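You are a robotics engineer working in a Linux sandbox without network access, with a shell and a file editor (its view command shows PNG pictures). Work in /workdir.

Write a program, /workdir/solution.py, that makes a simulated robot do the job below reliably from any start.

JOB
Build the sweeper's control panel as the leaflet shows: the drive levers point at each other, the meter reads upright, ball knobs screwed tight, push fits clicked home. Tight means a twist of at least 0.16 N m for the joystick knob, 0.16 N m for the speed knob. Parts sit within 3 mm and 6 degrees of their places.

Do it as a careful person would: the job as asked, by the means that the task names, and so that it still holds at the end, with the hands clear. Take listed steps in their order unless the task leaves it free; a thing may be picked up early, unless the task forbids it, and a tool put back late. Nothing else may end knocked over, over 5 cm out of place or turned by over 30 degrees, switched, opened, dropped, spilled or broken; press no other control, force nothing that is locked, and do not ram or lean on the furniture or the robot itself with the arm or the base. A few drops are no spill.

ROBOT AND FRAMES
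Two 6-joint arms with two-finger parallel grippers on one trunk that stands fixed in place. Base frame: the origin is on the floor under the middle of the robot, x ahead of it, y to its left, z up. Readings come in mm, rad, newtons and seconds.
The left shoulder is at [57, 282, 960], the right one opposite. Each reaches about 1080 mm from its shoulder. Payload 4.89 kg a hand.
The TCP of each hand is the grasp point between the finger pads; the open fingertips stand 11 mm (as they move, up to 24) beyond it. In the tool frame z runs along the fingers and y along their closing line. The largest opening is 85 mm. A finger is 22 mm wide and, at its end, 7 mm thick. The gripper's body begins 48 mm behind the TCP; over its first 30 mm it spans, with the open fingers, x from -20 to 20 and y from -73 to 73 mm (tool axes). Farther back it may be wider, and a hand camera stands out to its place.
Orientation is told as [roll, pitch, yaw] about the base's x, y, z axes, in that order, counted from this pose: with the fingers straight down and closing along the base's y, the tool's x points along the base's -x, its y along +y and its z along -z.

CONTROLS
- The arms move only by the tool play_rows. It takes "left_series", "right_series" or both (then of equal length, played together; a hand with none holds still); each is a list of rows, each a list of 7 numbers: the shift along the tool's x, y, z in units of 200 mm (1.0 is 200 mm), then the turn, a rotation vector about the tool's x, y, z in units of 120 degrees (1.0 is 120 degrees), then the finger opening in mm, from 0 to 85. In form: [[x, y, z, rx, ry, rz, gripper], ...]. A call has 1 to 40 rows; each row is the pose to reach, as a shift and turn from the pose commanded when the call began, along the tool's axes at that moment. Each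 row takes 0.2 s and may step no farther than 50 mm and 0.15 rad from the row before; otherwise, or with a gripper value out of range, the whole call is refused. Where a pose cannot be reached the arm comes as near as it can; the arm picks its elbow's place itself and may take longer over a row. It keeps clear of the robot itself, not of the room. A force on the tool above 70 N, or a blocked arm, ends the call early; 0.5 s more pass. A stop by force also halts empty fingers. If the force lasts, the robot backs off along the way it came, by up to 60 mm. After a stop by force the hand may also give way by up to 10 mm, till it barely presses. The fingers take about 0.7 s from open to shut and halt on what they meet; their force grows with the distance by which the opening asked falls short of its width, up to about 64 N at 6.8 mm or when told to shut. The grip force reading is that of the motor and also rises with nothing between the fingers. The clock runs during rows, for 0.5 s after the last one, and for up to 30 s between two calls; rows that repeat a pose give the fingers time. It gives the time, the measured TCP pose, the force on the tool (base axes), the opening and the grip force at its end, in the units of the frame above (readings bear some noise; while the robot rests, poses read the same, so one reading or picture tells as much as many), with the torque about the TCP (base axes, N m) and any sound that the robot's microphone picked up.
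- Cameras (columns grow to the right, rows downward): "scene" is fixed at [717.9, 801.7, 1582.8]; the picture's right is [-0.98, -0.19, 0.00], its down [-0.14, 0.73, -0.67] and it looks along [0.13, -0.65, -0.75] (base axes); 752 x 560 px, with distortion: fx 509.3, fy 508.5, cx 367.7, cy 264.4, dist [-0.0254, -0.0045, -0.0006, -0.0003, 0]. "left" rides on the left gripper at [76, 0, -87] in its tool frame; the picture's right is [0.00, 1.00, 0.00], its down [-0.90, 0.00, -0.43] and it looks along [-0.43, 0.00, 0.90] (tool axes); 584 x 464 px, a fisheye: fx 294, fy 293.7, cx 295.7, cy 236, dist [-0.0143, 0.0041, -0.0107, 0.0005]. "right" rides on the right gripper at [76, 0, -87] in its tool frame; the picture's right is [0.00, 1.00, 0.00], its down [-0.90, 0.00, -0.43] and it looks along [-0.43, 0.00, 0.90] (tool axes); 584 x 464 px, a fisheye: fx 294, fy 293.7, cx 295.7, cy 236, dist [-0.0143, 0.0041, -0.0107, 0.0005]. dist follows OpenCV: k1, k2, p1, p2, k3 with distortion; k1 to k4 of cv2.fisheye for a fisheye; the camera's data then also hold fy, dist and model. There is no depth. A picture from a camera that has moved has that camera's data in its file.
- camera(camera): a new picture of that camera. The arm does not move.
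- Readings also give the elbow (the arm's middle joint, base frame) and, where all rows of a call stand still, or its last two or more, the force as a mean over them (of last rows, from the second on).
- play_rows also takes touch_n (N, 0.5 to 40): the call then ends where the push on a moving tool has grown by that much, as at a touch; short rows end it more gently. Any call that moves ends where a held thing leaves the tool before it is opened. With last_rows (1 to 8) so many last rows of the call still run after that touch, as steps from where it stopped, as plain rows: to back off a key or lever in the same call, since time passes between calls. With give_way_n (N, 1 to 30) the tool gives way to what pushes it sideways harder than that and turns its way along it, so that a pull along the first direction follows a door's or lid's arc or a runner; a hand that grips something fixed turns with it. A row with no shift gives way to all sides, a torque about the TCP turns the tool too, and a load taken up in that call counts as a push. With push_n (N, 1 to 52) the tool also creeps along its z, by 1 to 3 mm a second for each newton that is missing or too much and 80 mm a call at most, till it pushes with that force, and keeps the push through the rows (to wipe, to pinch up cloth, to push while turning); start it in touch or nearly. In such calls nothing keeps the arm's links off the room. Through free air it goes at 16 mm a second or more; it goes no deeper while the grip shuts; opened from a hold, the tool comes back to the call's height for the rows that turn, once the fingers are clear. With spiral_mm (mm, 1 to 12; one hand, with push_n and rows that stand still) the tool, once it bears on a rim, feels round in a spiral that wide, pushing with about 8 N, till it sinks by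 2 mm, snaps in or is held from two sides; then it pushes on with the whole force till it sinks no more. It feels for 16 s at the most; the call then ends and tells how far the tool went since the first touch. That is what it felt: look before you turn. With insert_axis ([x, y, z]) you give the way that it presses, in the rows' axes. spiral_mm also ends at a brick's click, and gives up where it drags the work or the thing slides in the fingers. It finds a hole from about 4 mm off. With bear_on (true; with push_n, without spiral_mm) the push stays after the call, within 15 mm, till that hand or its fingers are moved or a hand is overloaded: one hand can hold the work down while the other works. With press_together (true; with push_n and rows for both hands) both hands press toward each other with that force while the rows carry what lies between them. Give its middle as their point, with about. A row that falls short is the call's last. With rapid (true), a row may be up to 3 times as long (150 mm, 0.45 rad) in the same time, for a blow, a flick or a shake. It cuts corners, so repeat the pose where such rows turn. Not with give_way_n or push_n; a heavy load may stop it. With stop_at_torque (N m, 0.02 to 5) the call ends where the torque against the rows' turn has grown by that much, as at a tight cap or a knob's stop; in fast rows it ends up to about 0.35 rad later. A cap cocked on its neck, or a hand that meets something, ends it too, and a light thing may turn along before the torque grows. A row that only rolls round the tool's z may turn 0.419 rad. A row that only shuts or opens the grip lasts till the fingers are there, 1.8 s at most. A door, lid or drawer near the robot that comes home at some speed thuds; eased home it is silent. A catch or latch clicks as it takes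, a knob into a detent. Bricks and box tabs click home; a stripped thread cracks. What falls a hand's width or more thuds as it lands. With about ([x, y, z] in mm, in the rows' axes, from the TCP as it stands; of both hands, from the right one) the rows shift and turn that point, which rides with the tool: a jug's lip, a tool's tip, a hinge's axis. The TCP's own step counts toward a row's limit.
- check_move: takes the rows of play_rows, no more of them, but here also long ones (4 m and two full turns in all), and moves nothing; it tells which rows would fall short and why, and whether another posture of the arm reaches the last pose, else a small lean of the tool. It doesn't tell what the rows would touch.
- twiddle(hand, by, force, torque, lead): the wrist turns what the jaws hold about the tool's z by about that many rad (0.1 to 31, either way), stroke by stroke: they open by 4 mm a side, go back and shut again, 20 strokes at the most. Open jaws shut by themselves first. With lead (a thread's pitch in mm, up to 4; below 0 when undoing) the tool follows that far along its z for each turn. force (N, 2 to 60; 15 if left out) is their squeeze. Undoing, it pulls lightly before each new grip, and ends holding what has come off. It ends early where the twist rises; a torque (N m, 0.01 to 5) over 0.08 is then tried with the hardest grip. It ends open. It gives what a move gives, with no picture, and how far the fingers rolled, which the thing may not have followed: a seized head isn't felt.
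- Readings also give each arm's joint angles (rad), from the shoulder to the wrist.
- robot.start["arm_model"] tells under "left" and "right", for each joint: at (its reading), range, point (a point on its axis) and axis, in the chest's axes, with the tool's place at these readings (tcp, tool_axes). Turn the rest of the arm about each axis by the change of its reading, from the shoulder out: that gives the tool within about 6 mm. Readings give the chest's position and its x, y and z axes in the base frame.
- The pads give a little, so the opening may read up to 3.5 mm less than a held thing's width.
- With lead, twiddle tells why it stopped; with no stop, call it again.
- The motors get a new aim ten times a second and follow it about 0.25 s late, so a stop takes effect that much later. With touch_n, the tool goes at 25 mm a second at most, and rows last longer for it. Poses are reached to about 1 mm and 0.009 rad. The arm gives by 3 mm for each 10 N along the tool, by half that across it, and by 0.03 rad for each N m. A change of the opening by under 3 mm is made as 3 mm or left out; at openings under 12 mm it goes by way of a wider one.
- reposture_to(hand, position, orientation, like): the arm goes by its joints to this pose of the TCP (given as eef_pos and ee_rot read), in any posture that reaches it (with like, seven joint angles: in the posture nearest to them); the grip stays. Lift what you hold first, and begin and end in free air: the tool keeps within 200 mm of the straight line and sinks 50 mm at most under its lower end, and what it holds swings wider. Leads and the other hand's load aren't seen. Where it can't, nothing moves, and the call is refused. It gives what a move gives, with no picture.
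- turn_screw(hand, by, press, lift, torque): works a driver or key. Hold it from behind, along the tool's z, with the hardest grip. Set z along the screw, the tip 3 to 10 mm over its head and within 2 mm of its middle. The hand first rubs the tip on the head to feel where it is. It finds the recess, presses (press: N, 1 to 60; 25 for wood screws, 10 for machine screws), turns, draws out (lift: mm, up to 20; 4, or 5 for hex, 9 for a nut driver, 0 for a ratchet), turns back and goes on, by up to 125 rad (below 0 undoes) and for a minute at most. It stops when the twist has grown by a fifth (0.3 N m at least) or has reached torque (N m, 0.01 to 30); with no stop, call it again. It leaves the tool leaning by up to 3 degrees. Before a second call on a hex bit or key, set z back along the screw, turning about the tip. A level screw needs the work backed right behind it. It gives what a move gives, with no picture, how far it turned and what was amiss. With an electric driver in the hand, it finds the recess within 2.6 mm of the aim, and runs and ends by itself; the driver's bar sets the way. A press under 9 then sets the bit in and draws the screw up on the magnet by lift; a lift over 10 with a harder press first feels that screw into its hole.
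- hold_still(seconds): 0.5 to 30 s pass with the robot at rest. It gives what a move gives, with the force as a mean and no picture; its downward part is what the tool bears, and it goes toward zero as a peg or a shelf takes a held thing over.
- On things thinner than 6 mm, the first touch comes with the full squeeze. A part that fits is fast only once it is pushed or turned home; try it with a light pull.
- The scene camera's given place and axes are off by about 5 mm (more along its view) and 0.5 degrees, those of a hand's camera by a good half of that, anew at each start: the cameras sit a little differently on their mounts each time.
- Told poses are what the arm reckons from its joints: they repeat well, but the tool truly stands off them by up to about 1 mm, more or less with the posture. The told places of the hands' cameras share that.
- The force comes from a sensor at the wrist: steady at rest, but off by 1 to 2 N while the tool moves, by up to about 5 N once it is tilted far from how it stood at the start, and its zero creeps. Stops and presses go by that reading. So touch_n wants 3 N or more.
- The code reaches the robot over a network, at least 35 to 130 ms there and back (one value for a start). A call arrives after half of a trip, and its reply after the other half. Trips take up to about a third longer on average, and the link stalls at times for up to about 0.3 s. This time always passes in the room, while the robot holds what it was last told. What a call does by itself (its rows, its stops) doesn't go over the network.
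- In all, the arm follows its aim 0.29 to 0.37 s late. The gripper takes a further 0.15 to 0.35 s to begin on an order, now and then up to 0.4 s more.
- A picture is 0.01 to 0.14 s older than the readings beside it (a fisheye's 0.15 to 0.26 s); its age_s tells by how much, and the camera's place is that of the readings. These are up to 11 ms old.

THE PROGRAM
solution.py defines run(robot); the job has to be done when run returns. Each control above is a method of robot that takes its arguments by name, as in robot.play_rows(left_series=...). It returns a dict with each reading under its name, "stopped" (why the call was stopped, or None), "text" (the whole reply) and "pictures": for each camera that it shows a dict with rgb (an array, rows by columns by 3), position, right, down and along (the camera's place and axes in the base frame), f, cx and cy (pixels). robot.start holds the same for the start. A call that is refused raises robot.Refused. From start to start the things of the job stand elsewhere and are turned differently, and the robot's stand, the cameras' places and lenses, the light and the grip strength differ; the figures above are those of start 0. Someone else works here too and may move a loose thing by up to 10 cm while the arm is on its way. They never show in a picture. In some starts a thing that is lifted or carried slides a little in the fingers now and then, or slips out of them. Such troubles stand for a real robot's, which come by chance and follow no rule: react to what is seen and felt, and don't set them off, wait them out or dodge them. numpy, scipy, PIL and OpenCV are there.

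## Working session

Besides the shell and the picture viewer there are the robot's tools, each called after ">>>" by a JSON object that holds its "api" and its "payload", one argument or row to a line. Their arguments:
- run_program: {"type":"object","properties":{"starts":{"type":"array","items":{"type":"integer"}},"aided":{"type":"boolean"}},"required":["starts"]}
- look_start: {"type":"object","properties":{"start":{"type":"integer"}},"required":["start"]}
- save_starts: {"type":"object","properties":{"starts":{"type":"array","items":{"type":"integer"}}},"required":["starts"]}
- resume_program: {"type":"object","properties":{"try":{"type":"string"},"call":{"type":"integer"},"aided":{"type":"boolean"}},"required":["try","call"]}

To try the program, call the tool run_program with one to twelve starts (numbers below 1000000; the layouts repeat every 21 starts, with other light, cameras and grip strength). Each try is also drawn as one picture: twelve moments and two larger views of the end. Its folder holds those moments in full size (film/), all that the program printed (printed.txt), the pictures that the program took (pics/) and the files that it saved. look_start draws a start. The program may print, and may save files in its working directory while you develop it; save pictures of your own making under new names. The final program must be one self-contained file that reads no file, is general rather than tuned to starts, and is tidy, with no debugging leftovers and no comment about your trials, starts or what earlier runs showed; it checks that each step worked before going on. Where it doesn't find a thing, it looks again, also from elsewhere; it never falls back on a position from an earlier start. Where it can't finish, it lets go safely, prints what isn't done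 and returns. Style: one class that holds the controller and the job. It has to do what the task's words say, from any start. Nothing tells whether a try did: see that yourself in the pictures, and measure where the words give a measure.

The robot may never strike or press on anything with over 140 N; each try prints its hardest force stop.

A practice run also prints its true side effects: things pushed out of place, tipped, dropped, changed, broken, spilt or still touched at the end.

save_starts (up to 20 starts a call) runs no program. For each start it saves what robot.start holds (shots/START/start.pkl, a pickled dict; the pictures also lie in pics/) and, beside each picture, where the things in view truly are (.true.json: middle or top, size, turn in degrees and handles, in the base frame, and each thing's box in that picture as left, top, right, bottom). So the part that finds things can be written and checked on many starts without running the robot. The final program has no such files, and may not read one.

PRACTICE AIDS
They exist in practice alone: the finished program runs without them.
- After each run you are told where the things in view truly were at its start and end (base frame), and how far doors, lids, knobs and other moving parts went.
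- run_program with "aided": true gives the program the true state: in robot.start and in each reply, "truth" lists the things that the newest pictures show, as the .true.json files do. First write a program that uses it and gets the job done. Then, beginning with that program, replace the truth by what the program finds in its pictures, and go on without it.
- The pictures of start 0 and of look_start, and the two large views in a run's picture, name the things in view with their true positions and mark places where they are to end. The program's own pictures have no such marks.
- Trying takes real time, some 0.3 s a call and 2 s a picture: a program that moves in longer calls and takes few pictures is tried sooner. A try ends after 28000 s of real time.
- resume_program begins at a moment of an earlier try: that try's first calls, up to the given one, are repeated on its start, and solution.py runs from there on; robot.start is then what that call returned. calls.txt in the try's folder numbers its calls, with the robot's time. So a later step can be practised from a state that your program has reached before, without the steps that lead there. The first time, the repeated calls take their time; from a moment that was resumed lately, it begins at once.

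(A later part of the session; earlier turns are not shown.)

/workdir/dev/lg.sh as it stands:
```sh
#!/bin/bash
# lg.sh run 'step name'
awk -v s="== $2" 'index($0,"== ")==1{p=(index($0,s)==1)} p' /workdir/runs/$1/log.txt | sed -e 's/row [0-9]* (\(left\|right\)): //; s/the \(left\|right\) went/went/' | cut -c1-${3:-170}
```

>>> {"api": "run_program", "payload": {
  "starts": [100,101,102,103,104,105,106,107]
}}

```text
start 100: the program ran to its end; ended at 1270 s after 423 calls; force stops 0; side effects: none; picture: runs/025_start100/film.png
truly, at the start (base frame, mm): control panel middle [791.0, 2.0, 819.0], turned -91.0 degrees; drive lever middle [880.0, 441.0, 835.0], turned -82.0 degrees; lever seal middle [790.0, 480.0, 755.0], turned -86.0 degrees; drive lever middle [940.0, 449.0, 835.0], turned -82.0 degrees; lever seal middle [778.0, 334.0, 755.0], turned -96.0 degrees; joystick boot middle [835.0, -537.0, 769.0], turned -96.0 degrees; grab bar middle [1114.0, -225.0, 822.0], turned -112.0 degrees; grab bar middle [1049.0, -199.0, 822.0], turned -112.0 degrees; hand rest middle [1000.0, 447.0, 812.0], turned -82.0 degrees; battery meter middle [709.0, 514.0, 767.0], turned -81.0 degrees; light switch middle [718.0, 398.0, 768.0], turned -100.0 degrees; horn button middle [685.0, -351.0, 766.0], turned -100.0 degrees; key switch middle [707.0, -430.0, 766.0], turned -99.0 degrees; ignition key middle [699.0, -511.0, 775.0], turned -75.0 degrees; power outlet middle [772.0, -360.0, 765.0], turned -112.0 degrees; outlet cover middle [779.0, -452.0, 760.0], turned -122.0 degrees
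truly, at the end (base frame, mm): control panel middle [791.0, 2.0, 819.0], turned -91.0 degrees; drive lever middle [790.0, -38.0, 842.0], turned 89.0 degrees; lever seal middle [790.0, -97.0, 795.0], turned -91.0 degrees; drive lever middle [793.0, 113.0, 842.0], turned -91.0 degrees; lever seal middle [795.0, 173.0, 795.0], turned -91.0 degrees; joystick boot middle [777.0, -197.0, 809.0], turned -64.0 degrees; grab bar middle [707.0, 39.0, 828.0], turned -91.0 degrees; grab bar middle [877.0, 36.0, 828.0], turned -91.0 degrees; hand rest middle [702.0, -196.0, 819.0], turned -91.0 degrees; battery meter middle [871.0, 241.0, 783.0], turned -91.0 degrees; light switch middle [791.0, 247.0, 786.0], turned -91.0 degrees; horn button middle [748.0, -32.0, 789.0], turned -72.0 degrees; key switch middle [750.0, 38.0, 784.0], turned -91.0 degrees; ignition key middle [750.0, 39.0, 805.0], turned -91.0 degrees; power outlet middle [751.0, 108.0, 784.0], turned -83.0 degrees; outlet cover middle [751.0, 108.0, 800.0], turned -76.0 degrees
joystick boot: it slipped out of the fingers
speed knob: it is not where it was
done boot:seek speed:seek

start 101: the program ran to its end; ended at 1417 s after 505 calls; force stops 0; side effects: none; picture: runs/025_start101/film.png
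truly, at the start (base frame, mm): control panel middle [811.0, 7.0, 819.0], turned -88.0 degrees; drive lever middle [889.0, 456.0, 835.0], turned -72.0 degrees; lever seal middle [758.0, 465.0, 755.0], turned -108.0 degrees; drive lever middle [946.0, 475.0, 835.0], turned -72.0 degrees; lever seal middle [774.0, 366.0, 755.0], turned -77.0 degrees; joystick boot middle [819.0, -503.0, 769.0], turned -87.0 degrees; grab bar middle [1073.0, -205.0, 822.0], turned -85.0 degrees; grab bar middle [1004.0, -211.0, 822.0], turned -85.0 degrees; hand rest middle [1006.0, 483.0, 812.0], turned -72.0 degrees; battery meter middle [664.0, 513.0, 767.0], turned -73.0 degrees; light switch middle [658.0, 363.0, 768.0], turned -101.0 degrees; horn button middle [657.0, -316.0, 766.0], turned -92.0 degrees; key switch middle [659.0, -436.0, 766.0], turned -97.0 degrees; ignition key middle [716.0, -503.0, 775.0], turned -68.0 degrees; power outlet middle [777.0, -370.0, 765.0], turned -82.0 degrees; outlet cover middle [791.0, -425.0, 760.0], turned -96.0 degrees
truly, at the end (base frame, mm): control panel middle [811.0, 7.0, 819.0], turned -88.0 degrees; drive lever middle [889.0, 456.0, 835.0], turned -72.0 degrees; lever seal middle [806.0, 177.0, 795.0], turned -88.0 degrees; drive lever middle [946.0, 475.0, 835.0], turned -72.0 degrees; lever seal middle [814.0, -92.0, 795.0], turned -88.0 degrees; joystick boot middle [807.0, -193.0, 809.0], turned -71.0 degrees; grab bar middle [1073.0, -205.0, 822.0], turned -85.0 degrees; grab bar middle [1004.0, -211.0, 822.0], turned -85.0 degrees; hand rest middle [1006.0, 483.0, 812.0], turned -72.0 degrees; battery meter middle [878.0, 249.0, 783.0], turned -88.0 degrees; light switch middle [798.0, 252.0, 786.0], turned -88.0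 degrees; horn button middle [770.0, -29.0, 789.0], turned -75.0 degrees; key switch middle [768.0, 41.0, 784.0], turned -89.0 degrees; ignition key middle [768.0, 41.0, 808.0], turned -88.0 degrees; power outlet middle [765.0, 111.0, 784.0], turned -51.0 degrees; outlet cover middle [765.0, 111.0, 800.0], turned -47.0 degrees
speed knob: it slipped out of the fingers
speed knob: it does not sit in its place
speed knob: it does not sit in its place
speed knob: it does not sit in its place
STOPPED outlet:p30T!p30 cover:sp!p28 speed:THUDDROPseekspspseekviaseekviaseekspspseekviaseekspseekviaseekviaseekvia<FAILED it does not come into a pose to be fitted from>

start 102: the program ran to its end; ended at 1296 s after 428 calls; force stops 0; side effects: none; picture: runs/025_start102/film.png
truly, at the start (base frame, mm): control panel middle [830.0, 32.0, 819.0], turned -89.0 degrees; drive lever middle [911.0, 486.0, 835.0], turned -99.0 degrees; lever seal middle [821.0, 514.0, 755.0], turned -81.0 degrees; drive lever middle [970.0, 477.0, 835.0], turned -99.0 degrees; lever seal middle [812.0, 376.0, 755.0], turned -96.0 degrees; joystick boot middle [791.0, -553.0, 769.0], turned -83.0 degrees; grab bar middle [1115.0, -196.0, 822.0], turned -103.0 degrees; grab bar middle [1047.0, -181.0, 822.0], turned -103.0 degrees; hand rest middle [1028.0, 457.0, 812.0], turned -99.0 degrees; battery meter middle [675.0, 491.0, 767.0], turned -69.0 degrees; light switch middle [711.0, 405.0, 768.0], turned -76.0 degrees; horn button middle [690.0, -377.0, 766.0], turned -62.0 degrees; key switch middle [716.0, -431.0, 766.0], turned -103.0 degrees; ignition key middle [683.0, -524.0, 775.0], turned -112.0 degrees; power outlet middle [825.0, -348.0, 765.0], turned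 -92.0 degrees; outlet cover middle [763.0, -333.0, 760.0], turned -55.0 degrees
truly, at the end (base frame, mm): control panel middle [830.0, 32.0, 819.0], turned -89.0 degrees; drive lever middle [831.0, -9.0, 842.0], turned 91.0 degrees; lever seal middle [832.0, -68.0, 795.0], turned -89.0 degrees; drive lever middle [829.0, 143.0, 842.0], turned -89.0 degrees; lever seal middle [828.0, 202.0, 795.0], turned -89.0 degrees; joystick boot middle [823.0, -168.0, 809.0], turned -53.0 degrees; grab bar middle [745.0, 66.0, 828.0], turned -89.0 degrees; grab bar middle [915.0, 68.0, 828.0], turned -89.0 degrees; hand rest middle [748.0, -169.0, 819.0], turned -89.0 degrees; battery meter middle [901.0, 273.0, 783.0], turned -89.0 degrees; light switch middle [821.0, 277.0, 786.0], turned -89.0 degrees; horn button middle [789.0, -4.0, 789.0], turned -31.0 degrees; key switch middle [788.0, 66.0, 784.0], turned -89.0 degrees; ignition key middle [788.0, 67.0, 805.0], turned -90.0 degrees; power outlet middle [786.0, 136.0, 784.0], turned -61.0 degrees; outlet cover middle [786.0, 136.0, 800.0], turned -24.0 degrees
meter: it is not where it was
done meter:seek!p38 outlet:p34T!p42 key:sp!p0 brake:sp!p22

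start 103: the program ran to its end; ended at 1169 s after 379 calls; force stops 0; side effects: none; picture: runs/025_start103/film.png
truly, at the start (base frame, mm): control panel middle [840.0, 22.0, 819.0], turned -89.0 degrees; drive lever middle [885.0, 485.0, 835.0], turned -77.0 degrees; lever seal middle [788.0, 514.0, 755.0], turned -80.0 degrees; drive lever middle [944.0, 499.0, 835.0], turned -77.0 degrees; lever seal middle [762.0, 417.0, 755.0], turned -80.0 degrees; joystick boot middle [785.0, -550.0, 769.0], turned -71.0 degrees; grab bar middle [1120.0, -243.0, 822.0], turned -97.0 degrees; grab bar middle [1050.0, -233.0, 822.0], turned -97.0 degrees; hand rest middle [1005.0, 502.0, 812.0], turned -77.0 degrees; battery meter middle [668.0, 461.0, 767.0], turned -60.0 degrees; light switch middle [655.0, 303.0, 768.0], turned -108.0 degrees; horn button middle [694.0, -347.0, 766.0], turned -97.0 degrees; key switch middle [639.0, -382.0, 766.0], turned -85.0 degrees; ignition key middle [671.0, -558.0, 775.0], turned -121.0 degrees; power outlet middle [670.0, -252.0, 765.0], turned -81.0 degrees; outlet cover middle [763.0, -477.0, 760.0], turned -72.0 degrees
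truly, at the end (base frame, mm): control panel middle [840.0, 22.0, 819.0], turned -89.0 degrees; drive lever middle [840.0, -19.0, 842.0], turned 91.0 degrees; lever seal middle [841.0, -77.0, 795.0], turned -89.0 degrees; drive lever middle [838.0, 133.0, 842.0], turned -89.0 degrees; lever seal middle [838.0, 193.0, 795.0], turned -89.0 degrees; joystick boot middle [832.0, -178.0, 809.0], turned -42.0 degrees; grab bar middle [754.0, 56.0, 828.0], turned -89.0 degrees; grab bar middle [924.0, 58.0, 828.0], turned -89.0 degrees; hand rest middle [757.0, -179.0, 819.0], turned -89.0 degrees; battery meter middle [912.0, 263.0, 783.0], turned -89.0 degrees; light switch middle [832.0, 267.0, 786.0], turned -89.0 degrees; horn button middle [798.0, -13.0, 789.0], turned -67.0 degrees; key switch middle [797.0, 57.0, 784.0], turned -89.0 degrees; ignition key middle [797.0, 56.0, 806.0], turned -90.0 degrees; power outlet middle [797.0, 127.0, 784.0], turned -51.0 degrees; outlet cover middle [797.0, 127.0, 800.0], turned -26.0 degrees
done

start 104: the program ran to its end; ended at 1506 s after 517 calls; force stops 0; side effects: cp bar block tipped; picture: runs/025_start104/film.png
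truly, at the start (base frame, mm): control panel middle [792.0, -30.0, 819.0], turned -94.0 degrees; drive lever middle [893.0, 457.0, 835.0], turned -97.0 degrees; lever seal middle [784.0, 485.0, 755.0], turned -69.0 degrees; drive lever middle [953.0, 449.0, 835.0], turned -97.0 degrees; lever seal middle [672.0, 371.0, 755.0], turned -115.0 degrees; joystick boot middle [819.0, -522.0, 769.0], turned -86.0 degrees; grab bar middle [1107.0, -232.0, 822.0], turned -89.0 degrees; grab bar middle [1037.0, -234.0, 822.0], turned -89.0 degrees; hand rest middle [1011.0, 432.0, 812.0], turned -97.0 degrees; battery meter middle [685.0, 466.0, 767.0], turned -60.0 degrees; light switch middle [746.0, 303.0, 768.0], turned -74.0 degrees; horn button middle [650.0, -355.0, 766.0], turned -84.0 degrees; key switch middle [701.0, -438.0, 766.0], turned -98.0 degrees; ignition key middle [657.0, -508.0, 775.0], turned -122.0 degrees; power outlet middle [741.0, -381.0, 765.0], turned -87.0 degrees; outlet cover middle [832.0, -433.0, 760.0], turned -109.0 degrees
truly, at the end (base frame, mm): control panel middle [792.0, -30.0, 819.0], turned -94.0 degrees; drive lever middle [788.0, -70.0, 842.0], turned 86.0 degrees; lever seal middle [785.0, -129.0, 796.0], turned -92.0 degrees; drive lever middle [798.0, 81.0, 842.0], turned -94.0 degrees; lever seal middle [804.0, 140.0, 795.0], turned -94.0 degrees; joystick boot middle [769.0, -228.0, 809.0], turned -62.0 degrees; grab bar middle [709.0, 11.0, 828.0], turned -94.0 degrees; grab bar middle [879.0, 0.0, 828.0], turned -94.0 degrees; hand rest middle [694.0, -224.0, 819.0], turned -94.0 degrees; battery meter middle [883.0, 205.0, 783.0], turned -94.0 degrees; light switch middle [803.0, 215.0, 786.0], turned -94.0 degrees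; horn button middle [747.0, -62.0, 789.0], turned -58.0 degrees; key switch middle [752.0, 8.0, 784.0], turned -93.0 degrees; ignition key middle [752.0, 8.0, 806.0], turned -94.0 degrees; power outlet middle [757.0, 78.0, 784.0], turned -47.0 degrees; outlet cover middle [757.0, 78.0, 800.0], turned -73.0 degrees
key switch: it is not where it was
left seal: it slipped out of the fingers
broom knob: it slipped out of the fingers
front grab bar: it slipped out of the fingers
done lock:seek!p0 seal:DROPseek brake:sp!p18 broom:THUDDROPseekviaseekvia!p40R bar:DROPseekside!p16R

start 105: the program ran to its end; ended at 1217 s after 413 calls; force stops 0; side effects: none; picture: runs/025_start105/film.png
truly, at the start (base frame, mm): control panel middle [834.0, 6.0, 819.0], turned -87.0 degrees; drive lever middle [877.0, 469.0, 835.0], turned -85.0 degrees; lever seal middle [762.0, 515.0, 755.0], turned -98.0 degrees; drive lever middle [937.0, 474.0, 835.0], turned -85.0 degrees; lever seal middle [763.0, 425.0, 755.0], turned -114.0 degrees; joystick boot middle [794.0, -563.0, 769.0], turned -81.0 degrees; grab bar middle [1116.0, -186.0, 822.0], turned -86.0 degrees; grab bar middle [1046.0, -191.0, 822.0], turned -86.0 degrees; hand rest middle [998.0, 469.0, 812.0], turned -85.0 degrees; battery meter middle [682.0, 465.0, 767.0], turned -88.0 degrees; light switch middle [652.0, 336.0, 768.0], turned -116.0 degrees; horn button middle [646.0, -353.0, 766.0], turned -73.0 degrees; key switch middle [647.0, -415.0, 766.0], turned -86.0 degrees; ignition key middle [678.0, -514.0, 775.0], turned -70.0 degrees; power outlet middle [814.0, -365.0, 765.0], turned -91.0 degrees; outlet cover middle [798.0, -433.0, 760.0], turned -66.0 degrees
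truly, at the end (base frame, mm): control panel middle [834.0, 6.0, 819.0], turned -87.0 degrees; drive lever middle [837.0, -35.0, 842.0], turned 93.0 degrees; lever seal middle [824.0, 175.0, 795.0], turned -86.0 degrees; drive lever middle [828.0, 116.0, 842.0], turned -87.0 degrees; lever seal middle [840.0, -94.0, 795.0], turned -87.0 degrees; joystick boot middle [836.0, -195.0, 809.0], turned -47.0 degrees; grab bar middle [747.0, 36.0, 828.0], turned -87.0 degrees; grab bar middle [917.0, 46.0, 828.0], turned -87.0 degrees; hand rest middle [761.0, -199.0, 819.0], turned -87.0 degrees; battery meter middle [895.0, 250.0, 783.0], turned -86.0 degrees; light switch middle [815.0, 250.0, 786.0], turned -87.0 degrees; horn button middle [794.0, -32.0, 789.0], turned -55.0 degrees; key switch middle [790.0, 38.0, 784.0], turned -87.0 degrees; ignition key middle [790.0, 38.0, 805.0], turned -87.0 degrees; power outlet middle [786.0, 108.0, 784.0], turned -58.0 degrees; outlet cover middle [786.0, 108.0, 800.0], turned -33.0 degrees
front grab bar: it slipped out of the fingers
done brake:sp!p13 bar:DROPseekside!p10R

start 106: the program ran to its end; ended at 1301 s after 421 calls; force stops 0; side effects: none; picture: runs/025_start106/film.png
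truly, at the start (base frame, mm): control panel middle [820.0, 31.0, 819.0], turned -89.0 degrees; drive lever middle [878.0, 460.0, 835.0], turned -96.0 degrees; lever seal middle [786.0, 481.0, 755.0], turned -71.0 degrees; drive lever middle [937.0, 454.0, 835.0], turned -96.0 degrees; lever seal middle [790.0, 379.0, 755.0], turned -118.0 degrees; joystick boot middle [814.0, -551.0, 769.0], turned -108.0 degrees; grab bar middle [1127.0, -213.0, 822.0], turned -93.0 degrees; grab bar middle [1057.0, -209.0, 822.0], turned -93.0 degrees; hand rest middle [996.0, 437.0, 812.0], turned -96.0 degrees; battery meter middle [662.0, 461.0, 767.0], turned -66.0 degrees; light switch middle [697.0, 390.0, 768.0], turned -89.0 degrees; horn button middle [670.0, -339.0, 766.0], turned -101.0 degrees; key switch middle [660.0, -412.0, 766.0], turned -106.0 degrees; ignition key middle [722.0, -544.0, 775.0], turned -94.0 degrees; power outlet middle [797.0, -304.0, 765.0], turned -81.0 degrees; outlet cover middle [736.0, -447.0, 760.0], turned -87.0 degrees
truly, at the end (base frame, mm): control panel middle [820.0, 31.0, 819.0], turned -89.0 degrees; drive lever middle [821.0, -9.0, 842.0], turned 91.0 degrees; lever seal middle [818.0, 202.0, 795.0], turned -89.0 degrees; drive lever middle [819.0, 142.0, 842.0], turned -89.0 degrees; lever seal middle [822.0, -69.0, 795.0], turned -89.0 degrees; joystick boot middle [813.0, -169.0, 809.0], turned -75.0 degrees; grab bar middle [735.0, 65.0, 828.0], turned -89.0 degrees; grab bar middle [905.0, 68.0, 828.0], turned -89.0 degrees; hand rest middle [738.0, -170.0, 819.0], turned -89.0 degrees; battery meter middle [891.0, 273.0, 783.0], turned -89.0 degrees; light switch middle [811.0, 276.0, 786.0], turned -89.0 degrees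; horn button middle [779.0, -4.0, 789.0], turned -85.0 degrees; key switch middle [778.0, 66.0, 784.0], turned -89.0 degrees; ignition key middle [778.0, 66.0, 806.0], turned -89.0 degrees; power outlet middle [776.0, 136.0, 784.0], turned -50.0 degrees; outlet cover middle [776.0, 136.0, 800.0], turned -42.0 degrees
done outlet:p28T!p30 seal:spspspsp

start 107: the program ran to its end; ended at 1181 s after 395 calls; force stops 0; side effects: none; picture: runs/025_start107/film.png
truly, at the start (base frame, mm): control panel middle [856.0, 31.0, 819.0], turned -89.0 degrees; drive lever middle [930.0, 466.0, 835.0], turned -89.0 degrees; lever seal middle [793.0, 514.0, 755.0], turned -80.0 degrees; drive lever middle [990.0, 467.0, 835.0], turned -89.0 degrees; lever seal middle [719.0, 391.0, 755.0], turned -115.0 degrees; joystick boot middle [797.0, -527.0, 769.0], turned -77.0 degrees; grab bar middle [1110.0, -246.0, 822.0], turned -92.0 degrees; grab bar middle [1040.0, -244.0, 822.0], turned -92.0 degrees; hand rest middle [1050.0, 457.0, 812.0], turned -89.0 degrees; battery meter middle [700.0, 513.0, 767.0], turned -67.0 degrees; light switch middle [651.0, 302.0, 768.0], turned -109.0 degrees; horn button middle [730.0, -362.0, 766.0], turned -58.0 degrees; key switch middle [642.0, -387.0, 766.0], turned -84.0 degrees; ignition key middle [662.0, -552.0, 775.0], turned -92.0 degrees; power outlet middle [680.0, -272.0, 765.0], turned -66.0 degrees; outlet cover middle [808.0, -405.0, 760.0], turned -126.0 degrees
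truly, at the end (base frame, mm): control panel middle [856.0, 31.0, 819.0], turned -89.0 degrees; drive lever middle [857.0, -9.0, 842.0], turned 91.0 degrees; lever seal middle [859.0, -69.0, 795.0], turned -89.0 degrees; drive lever middle [854.0, 142.0, 842.0], turned -89.0 degrees; lever seal middle [851.0, 201.0, 795.0], turned -89.0 degrees; joystick boot middle [851.0, -169.0, 809.0], turned -24.0 degrees; grab bar middle [770.0, 64.0, 828.0], turned -89.0 degrees; grab bar middle [940.0, 68.0, 828.0], turned -89.0 degrees; hand rest middle [776.0, -171.0, 819.0], turned -89.0 degrees; battery meter middle [925.0, 273.0, 783.0], turned -88.0 degrees; light switch middle [845.0, 276.0, 786.0], turned -88.0 degrees; horn button middle [815.0, -5.0, 789.0], turned -26.0 degrees; key switch middle [813.0, 65.0, 784.0], turned -89.0 degrees; ignition key middle [813.0, 66.0, 805.0], turned -89.0 degrees; power outlet middle [811.0, 135.0, 784.0], turned -34.0 degrees; outlet cover middle [811.0, 135.0, 800.0], turned -80.0 degrees
done key:sp!p0
```

```bash
cd /workdir/dev; ./lg.sh 025_start101 'ignition key' 200; ./lg.sh 025_start101 'speed knob' 220 | cut -c1-200 | head -75
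```

```text
== ignition key 132 257
 plan right part [715.8 -504.6 754 -70.8 1.3] tool [714.9 -504.4 797.8] z [0.2 -0.1 -10 ] w7.6 pt(0, 0, 31) -> GOAL [767.8 40.1 784 -88.2 0 ] depth 15 cost 7 cpu 0.1
 measure v27 d=[0.9 0.6 -0 0.6 -0.3 0.3] n45 s 0.86 a 1.00 
 inhand v28 d=[-0.2 -0.1 -0.1 0 0 -0.1] n8 s 0.80 w 8.0 tilt 1 views 1
 [145 286s] play touch=5 [0.7 -0.2 4 0 0.2 0.2] F [1.1 -0.4 -1.4] w 8.0 g 45.8 touch
 [146 287s] play touch=8 [0.5 -0.2 2.9 -0.1 -0.1 0.1] F [0.2 -0.4 -3.4] w 8.0 g 46.4 heard: snap | touch
 push (46, 1.0) 0
== speed knob 210 418
 plan right part [854.2 -425.7 750 -90 0 ] tool [854.2 -425.7 778.5] z [0 0 -10] w29 pt(0, 0, 12.5) -> GOAL [901 -155.8 830 -73.2 0 ] depth 12 cost 1 cpu 0.1
 measure v40 d=[-0.1 0.1 0 0 0 0 ] n56 s 0.98 a 1.00 
 [217 436s] play [861.7 -381.4 903.8] F [0.3 -0.2 0.2] w 19.9 g 0.1 heard: thud | the held thing left the tool
 TROUBLE advance Trouble('it slipped out of the fingers')
 seek 219
 lying v[41, 42, 43] at [861.9 -381.4 790 ] reach 175: [983.8 -524.8 777.1 19.6 180 ] mid [983.8 -524.8 763.5] merit 0.94 s 0.93 n41 cpu 7
 lying v[44, 45, 46, 47] at [983.8 -524.8 763.5] reach 30: [984.1 -524.9 776.9 59.9 179.9] mid [984.1 -524.9 763.4] merit 1.03 s 0.92 n194 cpu 9
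 found [984.1 -524.9 751.9 0 0 ]
 plan right part [984.1 -524.9 751.9 0 0 ] tool [983.3 -524.1 780.4] z [0.5 -0.5 -10 ] w29 pt(0, 0, 12.5) -> GOAL [901 -155.8 830 31.8 0 ] depth 12 cost 6 cpu 0.1
 measure v48 d=[0.4 -0.2 0 0 0 0 ] n56 s 0.98 a 1.00 
 inhand v49 d=[-0.3 0.2 -0.3 -0 -0 -0 ] n45 s 0.82 w 29.3 tilt 4 views 1
 [245 508s] play touch=5 [0.9 0 13.4 0.1 -0.1 -0.2] F [0 0.1 1.2] w 29.3 g 45.6 touch
 [246 509s] play touch=9 [1 0.1 13.4 0 -0.2 0 ] F [-0.2 0.6 1.8] w 29.3 g 45.0 touch
 [247 527s] play push_=10 spira=4 [0.6 -0.2 13.5 -0.6 -0.1 -0.4] F [2.9 -4.1 9.4] w 29.3 g 45.2 went: [-0.3, -0.2, 0.0]
 [248 528s] play touch=9 [0.4 0.9 13.3 -0.5 -0 -0.1] F [0.5 -0.1 1.3] w 29.3 g 45.2 touch
 [249 544s] play push_=10 spira=6 [-7 6.7 -1.1 -0.4 0.6 -0.7] F [0.2 0.5 2 ] w 29.3 g 44.5 went: [-8.9, 0.8, -14.1] | sank
 [251 567s] twid by=31 force=25 torqu=0.26 lead=1.25 [1.1 -0.1 1.1 -2.7 4.3 49.3] F [0.6 -0.6 1 ] w 5.5 g 44.5 fingers rolled: 2.269 | strokes: 2 | stopped: the grip shut on nothing
 after v50 d=[-0.3 0.2 -2.7 -0 0 -0 ] n55 s 0.13 
 TROUBLE advance Trouble('it does not sit in its place')
 seek 256
 lying v[51, 52, 53] at [901.2 -155.8 790 ] reach 175: [918.8 -114 817 179.4 180 ] mid [918.8 -114 803.4] merit 0.83 s 0.79 n110 cpu 9
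 lying v[54, 55, 56, 57] at [918.8 -114 803.4] reach 30: [918.8 -114.4 816.8 -89.8 180 ] mid [918.8 -114.5 803.3] merit 1.01 s 0.93 n181 cpu 12
 found [919.5 -114.2 816.8 -139.3 176.5]
 plan right part [919.5 -114.2 816.8 -139.3 176.5] tool [915.4 -120.3 822.9] z [1.7 3 -9.4] w29 pt(0, 0, 12.5) -> via [740.4 -138 807.2 173.9 120 ] depth 8 cost 64 cpu 10.7
 measure v58 d=[0 -0.1 -0 0 0 -0.1] n45 s 0.73 a 0.78 
 inhand v59 d=[-0.1 -0.2 -0.1 -0 -0 0 ] n41 s 0.43 w 29.3 tilt 38 views 1
 [281 653s] play touch=5 [-1.1 -0.5 0.3 0.1 0.1 -0 ] F [0 0.5 1.2] w 29.3 g 45.0 touch
 [282 655s] play touch=8 [-1.1 -0.6 0.3 0.1 0.1 -0 ] F [-0.8 0.7 1.7] w 29.3 g 44.7 touch
 seek 284
 lying v[60, 61, 62] at [730 -143.4 790 ] reach 175: [730.1 -156.9 797.3 -3.1 78.5] mid [730.6 -143.6 800 ] merit 0.56 s 0.59 n120 cpu 12
 lying v[63, 64, 65, 66] at [730.6 -143.6 800 ] reach 30: [743.4 -145.3 797.8 93.5 81 ] mid [730 -144.4 799.9] merit 0.68 s 0.70 n207 cpu 12
 found [739.9 -139.8 807.2 -110.9 126.7]
 plan right part [739.9 -139.8 807.2 -110.9 126.7] tool [734.5 -143.5 820.3] z [-1.7 -0.4 -9.8] w29 pt(0, 0, 12.5) -> via [746.8 -248.9 801 -99.6 90 ] depth 8 cost 45 cpu 37.7
 measure v67 d=[0.1 0 0.1 -0.2 -0.1 0.1] n56 s 0.94 a 1.00 
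 inhand v68 d=[0 -0.5 -0.2 -0 0 -0 ] n42 s 0.52 w 29.3 tilt 47 views 1
 [309 763s] play touch=5 [-0.4 -1.8 -0.3 0 0.2 0.2] F [-1.4 -0.9 -0.1] w 29.3 g 45.1 touch
 [310 764s] play touch=8 [-0.5 -2.1 -0.4 -0 0.1 0.1] F [-0.8 -0.9 0.2] w 29.3 g 45.0 touch
 seek 312
 lying v[69, 70, 71] at [733.4 -246.7 790 ] reach 175: [745.1 -253.3 796.2 76.8 73.1] mid [733.3 -247.8 800.1] merit 0.74 s 0.76 n116 cpu 10
 lying v[72, 73, 74, 75] at [733.3 -247.8 800.1] reach 30: [745.4 -253.3 797.1 74.1 77.7] mid [733.3 -247.8 800 ] merit 0.75 s 0.76 n204 cpu 12
 found [734.2 -248.2 787.3 0 0 ]
 plan right part [734.2 -248.2 787.3 0 0 ] tool [734.2 -248.2 815.8] z [0 0 -10] w29 pt(0, 0, 12.5) -> GOAL [901 -155.8 830 1.8 0 ] depth 12 cost 12 cpu 1.6
 measure v76 d=[0.2 -0.1 0 0 0 0 ] n56 s 0.96 a 1.00 
 inhand v77 d=[0.2 -0.4 -0.2 -0 0 0 ] n43 s 0.70 w 29.3 tilt 0 views 1
 [339 852s] play touch=5 [0.3 0.1 13.9 0.1 0.2 -0 ] F [0.5 -0.2 1.8] w 29.3 g 45.1 touch
 [340 853s] play touch=9 [0.3 0.1 13.9 0.1 0.2 -0 ] F [0.5 -0.2 1.2] w 29.3 g 44.8 touch
 [341 871s] play push_=10 spira=4 [-8.7 4.5 10.7 0.1 -0.1 -1.5] F [-3.6 0.6 9.1] w 29.3 g 45.6 went: [-9.0, 4.1, -3.1]
 [342 872s] play touch=9 [-8.8 4.7 10.6 0.1 -0 -1.5] F [-2.4 1.3 2.9] w 29.3 g 45.4 touch
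 [343 879s] play push_=10 spira=6 [-13.5 3.3 -3.5 -0.9 -0.7 -2.7] F [-1.5 -0.6 1.4] w 29.3 g 44.7 went: [-5.1, -0.9, -14.1] | sank
 [345 900s] twid by=31 force=25 torqu=0.26 lead=1.25 [-3.5 3.5 -0.9 -0.2 -0.9 -50.3] F [-0.4 -0.6 0.9] w 5.5 g 44.2 fingers rolled: 1.693 | strokes: 2 | stopped: the grip shut on nothing
 after v78 d=[0.2 0.5 -3.9 0 -0 0.1] n54 s 0.02 
 TROUBLE advance Trouble('it does not sit in its place')
 seek 350
 lying v[79, 80, 81] at [901.1 -155.9 790 ] reach 175: [903.9 -81.7 791.5 170 62.6] mid [898.3 -92.3 797.7] merit 0.71 s 0.72 n100 cpu 12
 lying v[82, 83, 84, 85] at [898.3 -92.3 797.7] reach 30: [893.6 -100.9 791.4 -40.1 59.5] mid [899.1 -90.6 798.3] merit 0.69 s 0.72 n184 cpu 12
 found [897.9 -79.2 800.6 4.3 103.2]
 plan right part [897.9 -79.2 800.6 4.3 103.2] tool [898.6 -91.4 818 ] z [0 0 -10] w29 pt(0, 0, 12.5) -> via [737.6 -134.5 794.7 -41.9 60.1] depth 8 cost 39 cpu 12.0
 measure v86 d=[0.1 0 -0 0 -0 0 ] n56 s 0.63 a 0.85 
 inhand v87 d=[0.3 0.2 -0.5 0 0 0 ] n42 s 0.51 w 29.3 tilt 43 views 1
 [375 986s] play touch=5 [0.1 -1.5 0.1 -0.2 0.1 0.1] F [-0.5 -0.3 1 ] w 29.3 g 45.8 touch
 [376 988s] play touch=8 [0.3 -1.7 0.2 -0.2 0.1 0.2] F [-0.8 0 1.1] w 29.3 g 44.4 touch
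 seek 378
 lying v[88, 89, 90] at [730.2 -143.7 790 ] reach 175: [740.1 -150.2 794.8 74.3 68.6] mid [729 -144.2 799.8] merit 0.63 s 0.65 n115 cpu 7
 lying v[91, 92, 93, 94] at [729 -144.2 799.8] reach 30: [739.8 -151.7 796.4 64.4 74.6] mid [729.1 -144.2 800 ] merit 0.73 s 0.74 n206 cpu 9
 found [730 -144.8 787.2 0 0 ]
 plan right part [730 -144.8 787.2 0 0 ] tool [730 -144.8 815.7] z [0 0 -10] w29 pt(0, 0, 12.5) -> GOAL [901 -155.8 830 1.8 0 ] depth 12 cost 12 cpu 1.2
 measure v95 d=[-0.1 0.1 0 0 0 0 ] n56 s 0.91 a 0.99 
 inhand v96 d=[0.2 -0.1 -0.1 -0 0 -0 ] n44 s 0.45 w 28.9 tilt 0 views 1
 [405 1068s] play touch=5 [-0.8 0.4 13.6 -0.4 0 0.2] F [0.2 -0.7 1.5] w 28.9 g 45.4 touch
 [406 1069s] play touch=9 [-0.6 0.4 13.6 -0.1 -0.4 0.2] F [0.8 -0.2 1 ] w 28.9 g 45.1 touch
 [407 1082s] play push_=10 spira=4 [-9.5 7.8 9.3 -0.1 -0.3 -1 ] F [-0.6 0.4 6.5] w 28.9 g 45.0 went: [-9.3, 7.0, -4.3]
 [408 1083s] play touch=9 [-10.5 8.3 8.4 -0.2 -0.6 -1 ] F [-0.4 0 0.7] w 28.9 g 45.0 touch
 [409 1084s] play touch=8 [-10.5 8.5 8.2 -0.1 -0.7 -1 ] F [-0.3 0.1 1 ] w 28.9 g 45.5 touch
 [410 1106s] twid by=31 force=25 torqu=0.26 lead=1.25 [-8.8 7.9 5.4 -0.1 -0.6 18.8] F [-0.3 0 -0.3] w 0.0 g 37.3 fingers rolled: 2.793 | strokes: 2 | stopped: the grip shut on nothing
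```

```bash
cd /workdir/dev; ./lg.sh 025_start104 'back grab' 200;  ./lg.sh 025_start104 'front grab' 200; ./lg.sh 025_start105 'front grab' 200; ./lg.sh 025_start106 'left seal' 200;./lg.sh 025_start106 'right seal' 200
```

```text
== back grab bar 447 1325
 plan right part [1037.5 -233.5 756 -89.1 0 ] tool [1035.4 -283.5 882.8] z [3.4 0.1 -9.4] w20 pt(50, 0, 118.7) -> GOAL [879.9 -0.2 763 -94 0 ] depth 27 cost 23 cpu 2.0
 measure v97 d=[-0.3 0.6 0 0.7 -0.4 -0.2] n222 s 0.90 a 0.96 
 inhand v98 d=[-0.2 0.3 -0.4 0.3 0.1 0 ] n155 s 0.87 w 21.1 tilt 20 views 1
 [458 1355s] play touch=5 [-0.6 -0.3 1.3 0.1 0 0.2] F [0.2 -1.9 -3.9] w 21.1 g 44.3 touch
 [459 1356s] play touch=8 [-0.4 -0.1 0.7 0.4 0.2 0.2] F [0.2 -1.7 -3.9] w 21.1 g 43.7 touch
 [460 1358s] play [-0.6 -0.9 -1.1 0.4 0 0.4] F [-9.4 -3.4 8.8] w 21.1 g 43.4 heard: snap
 push (46, 1.0) 9
== front grab bar 463 1363
 plan right part [1107.5 -232.3 756 -89.1 0 ] tool [1101.5 -232.4 880.8] z [7.1 0.1 -7.1] w20 pt(0, 0, 118.7) -> GOAL [710.3 11.8 763 -94 0 ] depth 27 cost 21 cpu 0.6
 measure v99 d=[-1.5 -0.1 0 0.6 0 -0.1] n315 s 0.93 a 0.90 
 [472 1378s] play touch=20 [1099.8 -231.2 906.2] F [2.3 -2.3 -4.5] w 11.2 g 0.0 the held thing left the tool
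 TROUBLE advance Trouble('it slipped out of the fingers')
 seek 474
 lying v[100, 101, 102] at [1107.2 -230.4 790 ] reach 306: [1104.6 -231.3 756.7 -89.4 8.2] mid [1113.8 -231.2 820.6] merit 0.88 s 0.85 n542 cpu 24
 found [1104.6 -231.3 756.7 -89.4 8.2]
 plan right part [1104.6 -231.3 756.7 -89.4 8.2] tool [1114.8 -231.2 879.4] z [7.9 0.1 -6.2] w20 pt(0, 0, 118.7) -> GOAL [710.3 11.8 763 -94 0 ] depth 27 cost 26 cpu 0.3
 measure v103 d=[-0.6 1.3 0.1 0.9 0.2 0.3] n330 s 0.88 a 0.92 
 inhand v104 d=[1 0 -0.3 0.1 -0.2 -1.1] n142 s 0.93 w 21.1 tilt 60 views 1
 inhand v105 d=[1.2 0.8 -0.4 0.4 -0.4 -1.5] n194 s 0.93 w 21.1 tilt 60 views 2
 panel d=[-0.5 -0.1 0 ] yaw -0.1 n164 s 0.35
 [494 1446s] play touch=5 [-0.8 -0.4 21.5 0.1 0.2 0.1] F [2.8 -2.2 -8.8] w 21.1 g 44.1 touch
 [497 1450s] play [-0.7 0.4 -1.9 0.9 0.4 -0 ] F [-3.8 -3.9 16.4] w 21.1 g 44.3 heard: snap
 push (46, 1.0) 16
== front grab bar 361 1074
 plan right part [1116.2 -187 756 -86.5 0 ] tool [1112.7 -237.3 880.2] z [7.6 0.5 -6.4] w20 pt(50, 0, 118.7) -> GOAL [748.7 35.4 763 -86.8 0 ] depth 27 cost 33 cpu 0.6
 measure v64 d=[-1.1 0.1 0 0.3 0.1 0.1] n266 s 0.90 a 0.96 
 [369 1088s] play touch=20 [1112 -236.7 902.5] F [-1.9 1.8 -0.9] w 11.2 g 0.0 the held thing left the tool
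 TROUBLE advance Trouble('it slipped out of the fingers')
 seek 371
 lying v[65, 66, 67] at [1116.1 -186.6 790 ] reach 306: [1118.4 -186.4 756.3 -85.6 7.2] mid [1126.5 -186.1 820.4] merit 0.80 s 0.82 n511 cpu 45
 found [1118.4 -186.4 756.3 -85.6 7.2]
 plan right part [1118.4 -186.4 756.3 -85.6 7.2] tool [1124.8 -236.6 881.6] z [8.4 0.7 -5.3] w20 pt(50, 0, 118.7) -> GOAL [748.7 35.4 763 -86.8 0 ] depth 27 cost 46 cpu 0.7
 measure v68 d=[-0.2 0.1 0 -0.1 -0.2 -0.4] n278 s 0.87 a 0.98 
 inhand v69 d=[-0.5 0.1 0.3 0.2 0.1 0.2] n141 s 0.76 w 21.1 tilt 65 views 1
 inhand v70 d=[-0.5 0.3 0.3 0.2 0.2 0.2] n207 s 0.81 w 21.1 tilt 65 views 2
 [391 1164s] play touch=5 [0.6 0.1 23.4 0 -0.2 -0.1] F [-1.9 2.6 -4.2] w 21.1 g 50.7 touch
 [393 1167s] play touch=8 [0.4 0.5 -0.3 0.6 0.2 -0.1] F [-2 2.4 -0.3] w 21.1 g 50.7 touch
 [395 1170s] play [0.3 1.4 -1.4 1.1 0.2 0 ] F [-11.1 -0.6 10.3] w 21.1 g 51.6 heard: snap
 push (46, 1.0) 10
== left seal 178 370
 plan left part [785.5 482.5 750 -70.4 0 ] tool [779.7 498.7 777.8] z [0 0 -10] w7.3 pt(-17.2, 0, 9) -> GOAL [816.7 203.1 790 -88.8 0 ] depth 7 cost 7 cpu 0.2
 measure v35 d=[-0.6 0.4 0 0 0 0.1] n202 s 0.88 a 0.98 
 inhand v36 d=[-0.4 -0.7 0.9 0.1 -0.1 -0.1] n159 s 0.89 w 7.2 tilt 0 views 1
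 [188 392s] play touch=5 [0.1 0.2 4.8 0.1 0 -0.3] F [0.2 -0.7 1.4] w 7.2 g 52.0 touch
 [189 393s] play touch=8 [0.1 0.1 4.8 0 -0.1 -0.3] F [-0.1 -0.7 0.9] w 7.2 g 52.5 touch
 after v37 d=[-0.4 -0.1 1.2 0.1 0.2 0.1] n154 s 0.98 
== right seal 192 397
 plan left part [789.8 380.2 750 -117.6 0 ] tool [781.9 364.9 777.8] z [0 0 -10] w7.3 pt(17.2, 0, 9) -> GOAL [822.4 -66.8 790 -88.8 0 ] depth 7 cost 11 cpu 0.2
 measure v38 d=[-0.4 -0.4 0 0 0 0 ] n203 s 0.89 a 0.98 
 inhand v39 d=[-0.8 -0.4 1.1 0.2 0.1 0.2] n159 s 0.90 w 7.2 tilt 0 views 1
 [202 421s] play touch=5 [0 -0.5 5.6 0.3 0.2 0.3] F [-0.1 0.2 1.6] w 7.2 g 51.5 touch
 [203 423s] play touch=9 [-0 -0.6 5.6 0.4 0.3 0.3] F [0.1 -0.3 0.9] w 7.2 g 51.3 touch
 [204 440s] play push_=10 spira=4 [0.2 -0.4 5.7 0 0.9 0.7] F [-3.2 6.2 7.3] w 7.6 g 52.0 went: [0.7, -0.5, 0.0]
 [205 441s] play touch=9 [0.1 -0.5 5.7 0.4 0.8 1 ] F [-0.2 -0.1 1.1] w 7.2 g 51.9 touch
 [206 459s] play push_=10 spira=6 [-0.6 -1 5.7 0 0.3 1.2] F [1.5 -11.6 9.4] w 7.6 g 51.6 left hand out of reach, approached as far as the arm can: row 3 (row 3: joint 3 at its end (1 is at the shoulde
 [207 460s] play touch=9 [-0.6 -0.9 5.7 0.4 0.6 1.4] F [0 -1.2 2.2] w 7.6 g 51.4 touch
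 inhand v40 d=[-0.3 -0.1 -0 -0.1 -0 -0 ] n162 s 0.92 w 7.2 tilt 0 views 1
 [212 466s] play touch=5 [-0.1 -0.1 6.8 -0.1 -0.1 0 ] F [-0.6 -0.2 0.2] w 7.2 g 52.0 touch
 [213 467s] play touch=9 [0 0 5.5 0.2 -0 0 ] F [0 -0.3 0.8] w 7.2 g 51.9 touch
 [214 472s] play push_=10 spira=4 [0.2 -1.4 5.7 0.7 -0.6 0.1] F [0.9 -1.1 1 ] w 7.2 g 51.9 went: [-1.3, 0.0, 0.1] | sank
 [215 474s] play touch=9 [0.2 -1.4 5.7 0.7 -0.6 0.1] F [0 -0.7 1.1] w 7.2 g 51.8 touch
 [216 491s] play push_=10 spira=6 [0.3 -1.1 6.1 0.5 2.2 0.1] F [1.6 3.6 6.9] w 7.2 g 51.6 left hand out of reach, approached as far as the arm can: row 3 (row 3: the arm is stretched; short by 0.0 mm 
 [217 492s] play touch=9 [0.3 -1.3 6.1 0.4 2.2 -0 ] F [0.1 -0.1 1 ] w 7.2 g 51.6 touch
 inhand v41 d=[0.3 -0 -0.4 -0 -0 -0 ] n160 s 0.90 w 7.2 tilt 0 views 1
 [222 498s] play touch=5 [-0.3 0 5.2 0.1 0.1 0.4] F [-0.2 0.6 1.5] w 7.2 g 51.3 touch
 [223 500s] play touch=8 [-0.3 -0.1 5.2 0.1 -0.1 0.4] F [-0.3 0 1.8] w 7.2 g 51.8 touch
 after v42 d=[0.7 -0.4 1.7 0.3 -0.2 0.2] n155 s 0.96 
```

```bash
cd /workdir/runs; for f in 0{13,14,15,16,17,18,19,20,25}*/log.txt; do awk -v f=${f%%/*} '/^== /{s=$2" "$3} /^ plan /{p=$0} /left the tool|heard: thud/{ sub(/.*tool \[/,"",p); print f, s, substr(p,1,42), "|", $3,$4,$5,$6,$7,$8}' $f; done 2>/dev/null | cut -c1-150; ls 025_start104/film
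```

```text
013_start38 joystick boot  | play touch=5 [0.5 0.2 51.4 -0
013_start40 horn button  | play touch=12 [797.6 -14.4 843.2] F
013_start43 joystick boot  | play touch=5 [0.4 0.3 27 0.4
014_start37 joystick boot  | play [836.1 -536.7 771.6] F [-0.8
014_start37 joystick boot  | play touch=20 [835.9 -536.4 780.9] F
014_start37 joystick boot  | play [835.8 -535.6 771.9] F [-0.3
014_start42 joystick boot  | play [794.8 -562.9 771.6] F [0.1
014_start42 joystick boot  | play [795.2 -563.7 771.6] F [0.1
014_start42 right seal  | play [772.1 423.3 859.7] F [-0.7
014_start42 right seal  | play [791.2 256.1 860.4] F [-0.6
015_start42   | play [793.8 -566.8 808.6] F [0.1
016_start0 ignition key  | play [789 39 855.6] F [-0.9
016_start0 brake handle  | play [966 -407.2 905.8] F [-0.1
016_start42 meter 50  | play [683.1 464 805.4] F [0.1
016_start42 brake handle  | play [881.4 -185.1 903.6] F [-0.3
016_start42 outlet cover  | play [791.4 -123.3 885 ] F
016_start49 horn button  | play [682.4 -334.9 803.8] F [-0.2
016_start49 horn button  | play [682.4 -334.9 803.9] F [-0.2
016_start49 power outlet  | play [810 -362.3 837.5] F [0.4
016_start49 ignition key  | play [753.7 5.6 876.6] F [0.4
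016_start63 back grab  | play touch=20 [1040.7 -191 920.2] F
016_start63 joystick boot  | play [796 -564.2 870.2] F [0.1
017_start50 power outlet  | play [800.9 115.2 823.4] F [-0.6
017_start50 left seal  | play [808.9 333.8 857.1] F [0.2
017_start51 left seal  | play [726.1 340.2 896.8] F [-0.1
017_start51 hand rest  | play [973.2 458 1069.5] F [0.1
017_start53 hand rest  | play touch=20 [1007.7 458.2 908.2] F
017_start55 power outlet  | play [756.1 125 823.5] F [-0.4
017_start55 joystick boot  | play [796.9 -443.5 943 ] F
017_start56 hand rest  | play touch=20 [1024.4 403 909.2] F
019_start37 power outlet  | play [770.3 -301.5 969.3] F [-0.4
019_start37 speed knob  | play touch=12 [853.6 -321.1 918.6] F
019_start38 joystick boot  | play [820.2 -503.5 927 ] F
019_start38 joystick knob  | play [839.2 -341.4 950.3] F [0.5
019_start40 key switch  | play [684.8 -255.3 889.4] F [0.2
019_start40 speed knob  | play [876.3 -240.2 901.8] F [0
019_start40 front grab  | play [900.9 -103 1048 ] F
019_start41 joystick boot  | play [820.5 -521.5 926 ] F
019_start41 speed knob  | play [865.5 -199.8 883 ] F
019_start44 joystick knob  | play [871.6 -351.5 949.4] F [-0.6
019_start45 speed knob  | play [909.2 -174.1 902.9] F [-0.4
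020_start55 brake handle 1010.8 -463.6 789.6] z [2.4 0.9 -9.7] w45  | play [797.1 46.3 924.8] F [0.2
020_start56 power outlet 641.1 -359 797 ] z [0 0 -10] w34 pt(0, 0,  | play [770.7 100.8 823.7] F [0.8
025_start101 speed knob 854.2 -425.7 778.5] z [0 0 -10] w29 pt(0,  | play [861.7 -381.4 903.8] F [0.3
025_start104 left seal 665.9 355 777.8] z [0 0 -10] w7.3 pt(17.2, | play [665.9 355 857.6] F [-1.4
025_start104 broom knob 915 -487.8 782.8] z [0 0 -10] w31 pt(0, 0, | play [893.5 -402.9 885.4] F [-0.5
025_start104 front grab 1101.5 -232.4 880.8] z [7.1 0.1 -7.1] w20  | play touch=20 [1099.8 -231.2 906.2] F
025_start105 front grab 1112.7 -237.3 880.2] z [7.6 0.5 -6.4] w20  | play touch=20 [1112 -236.7 902.5] F
00_0s.png
01_40s.png
02_75s.png
03_114s.png
04_164s.png
05_255s.png
06_410s.png
07_676s.png
08_968s.png
09_1148s.png
10_1345s.png
11_1506s.png
```

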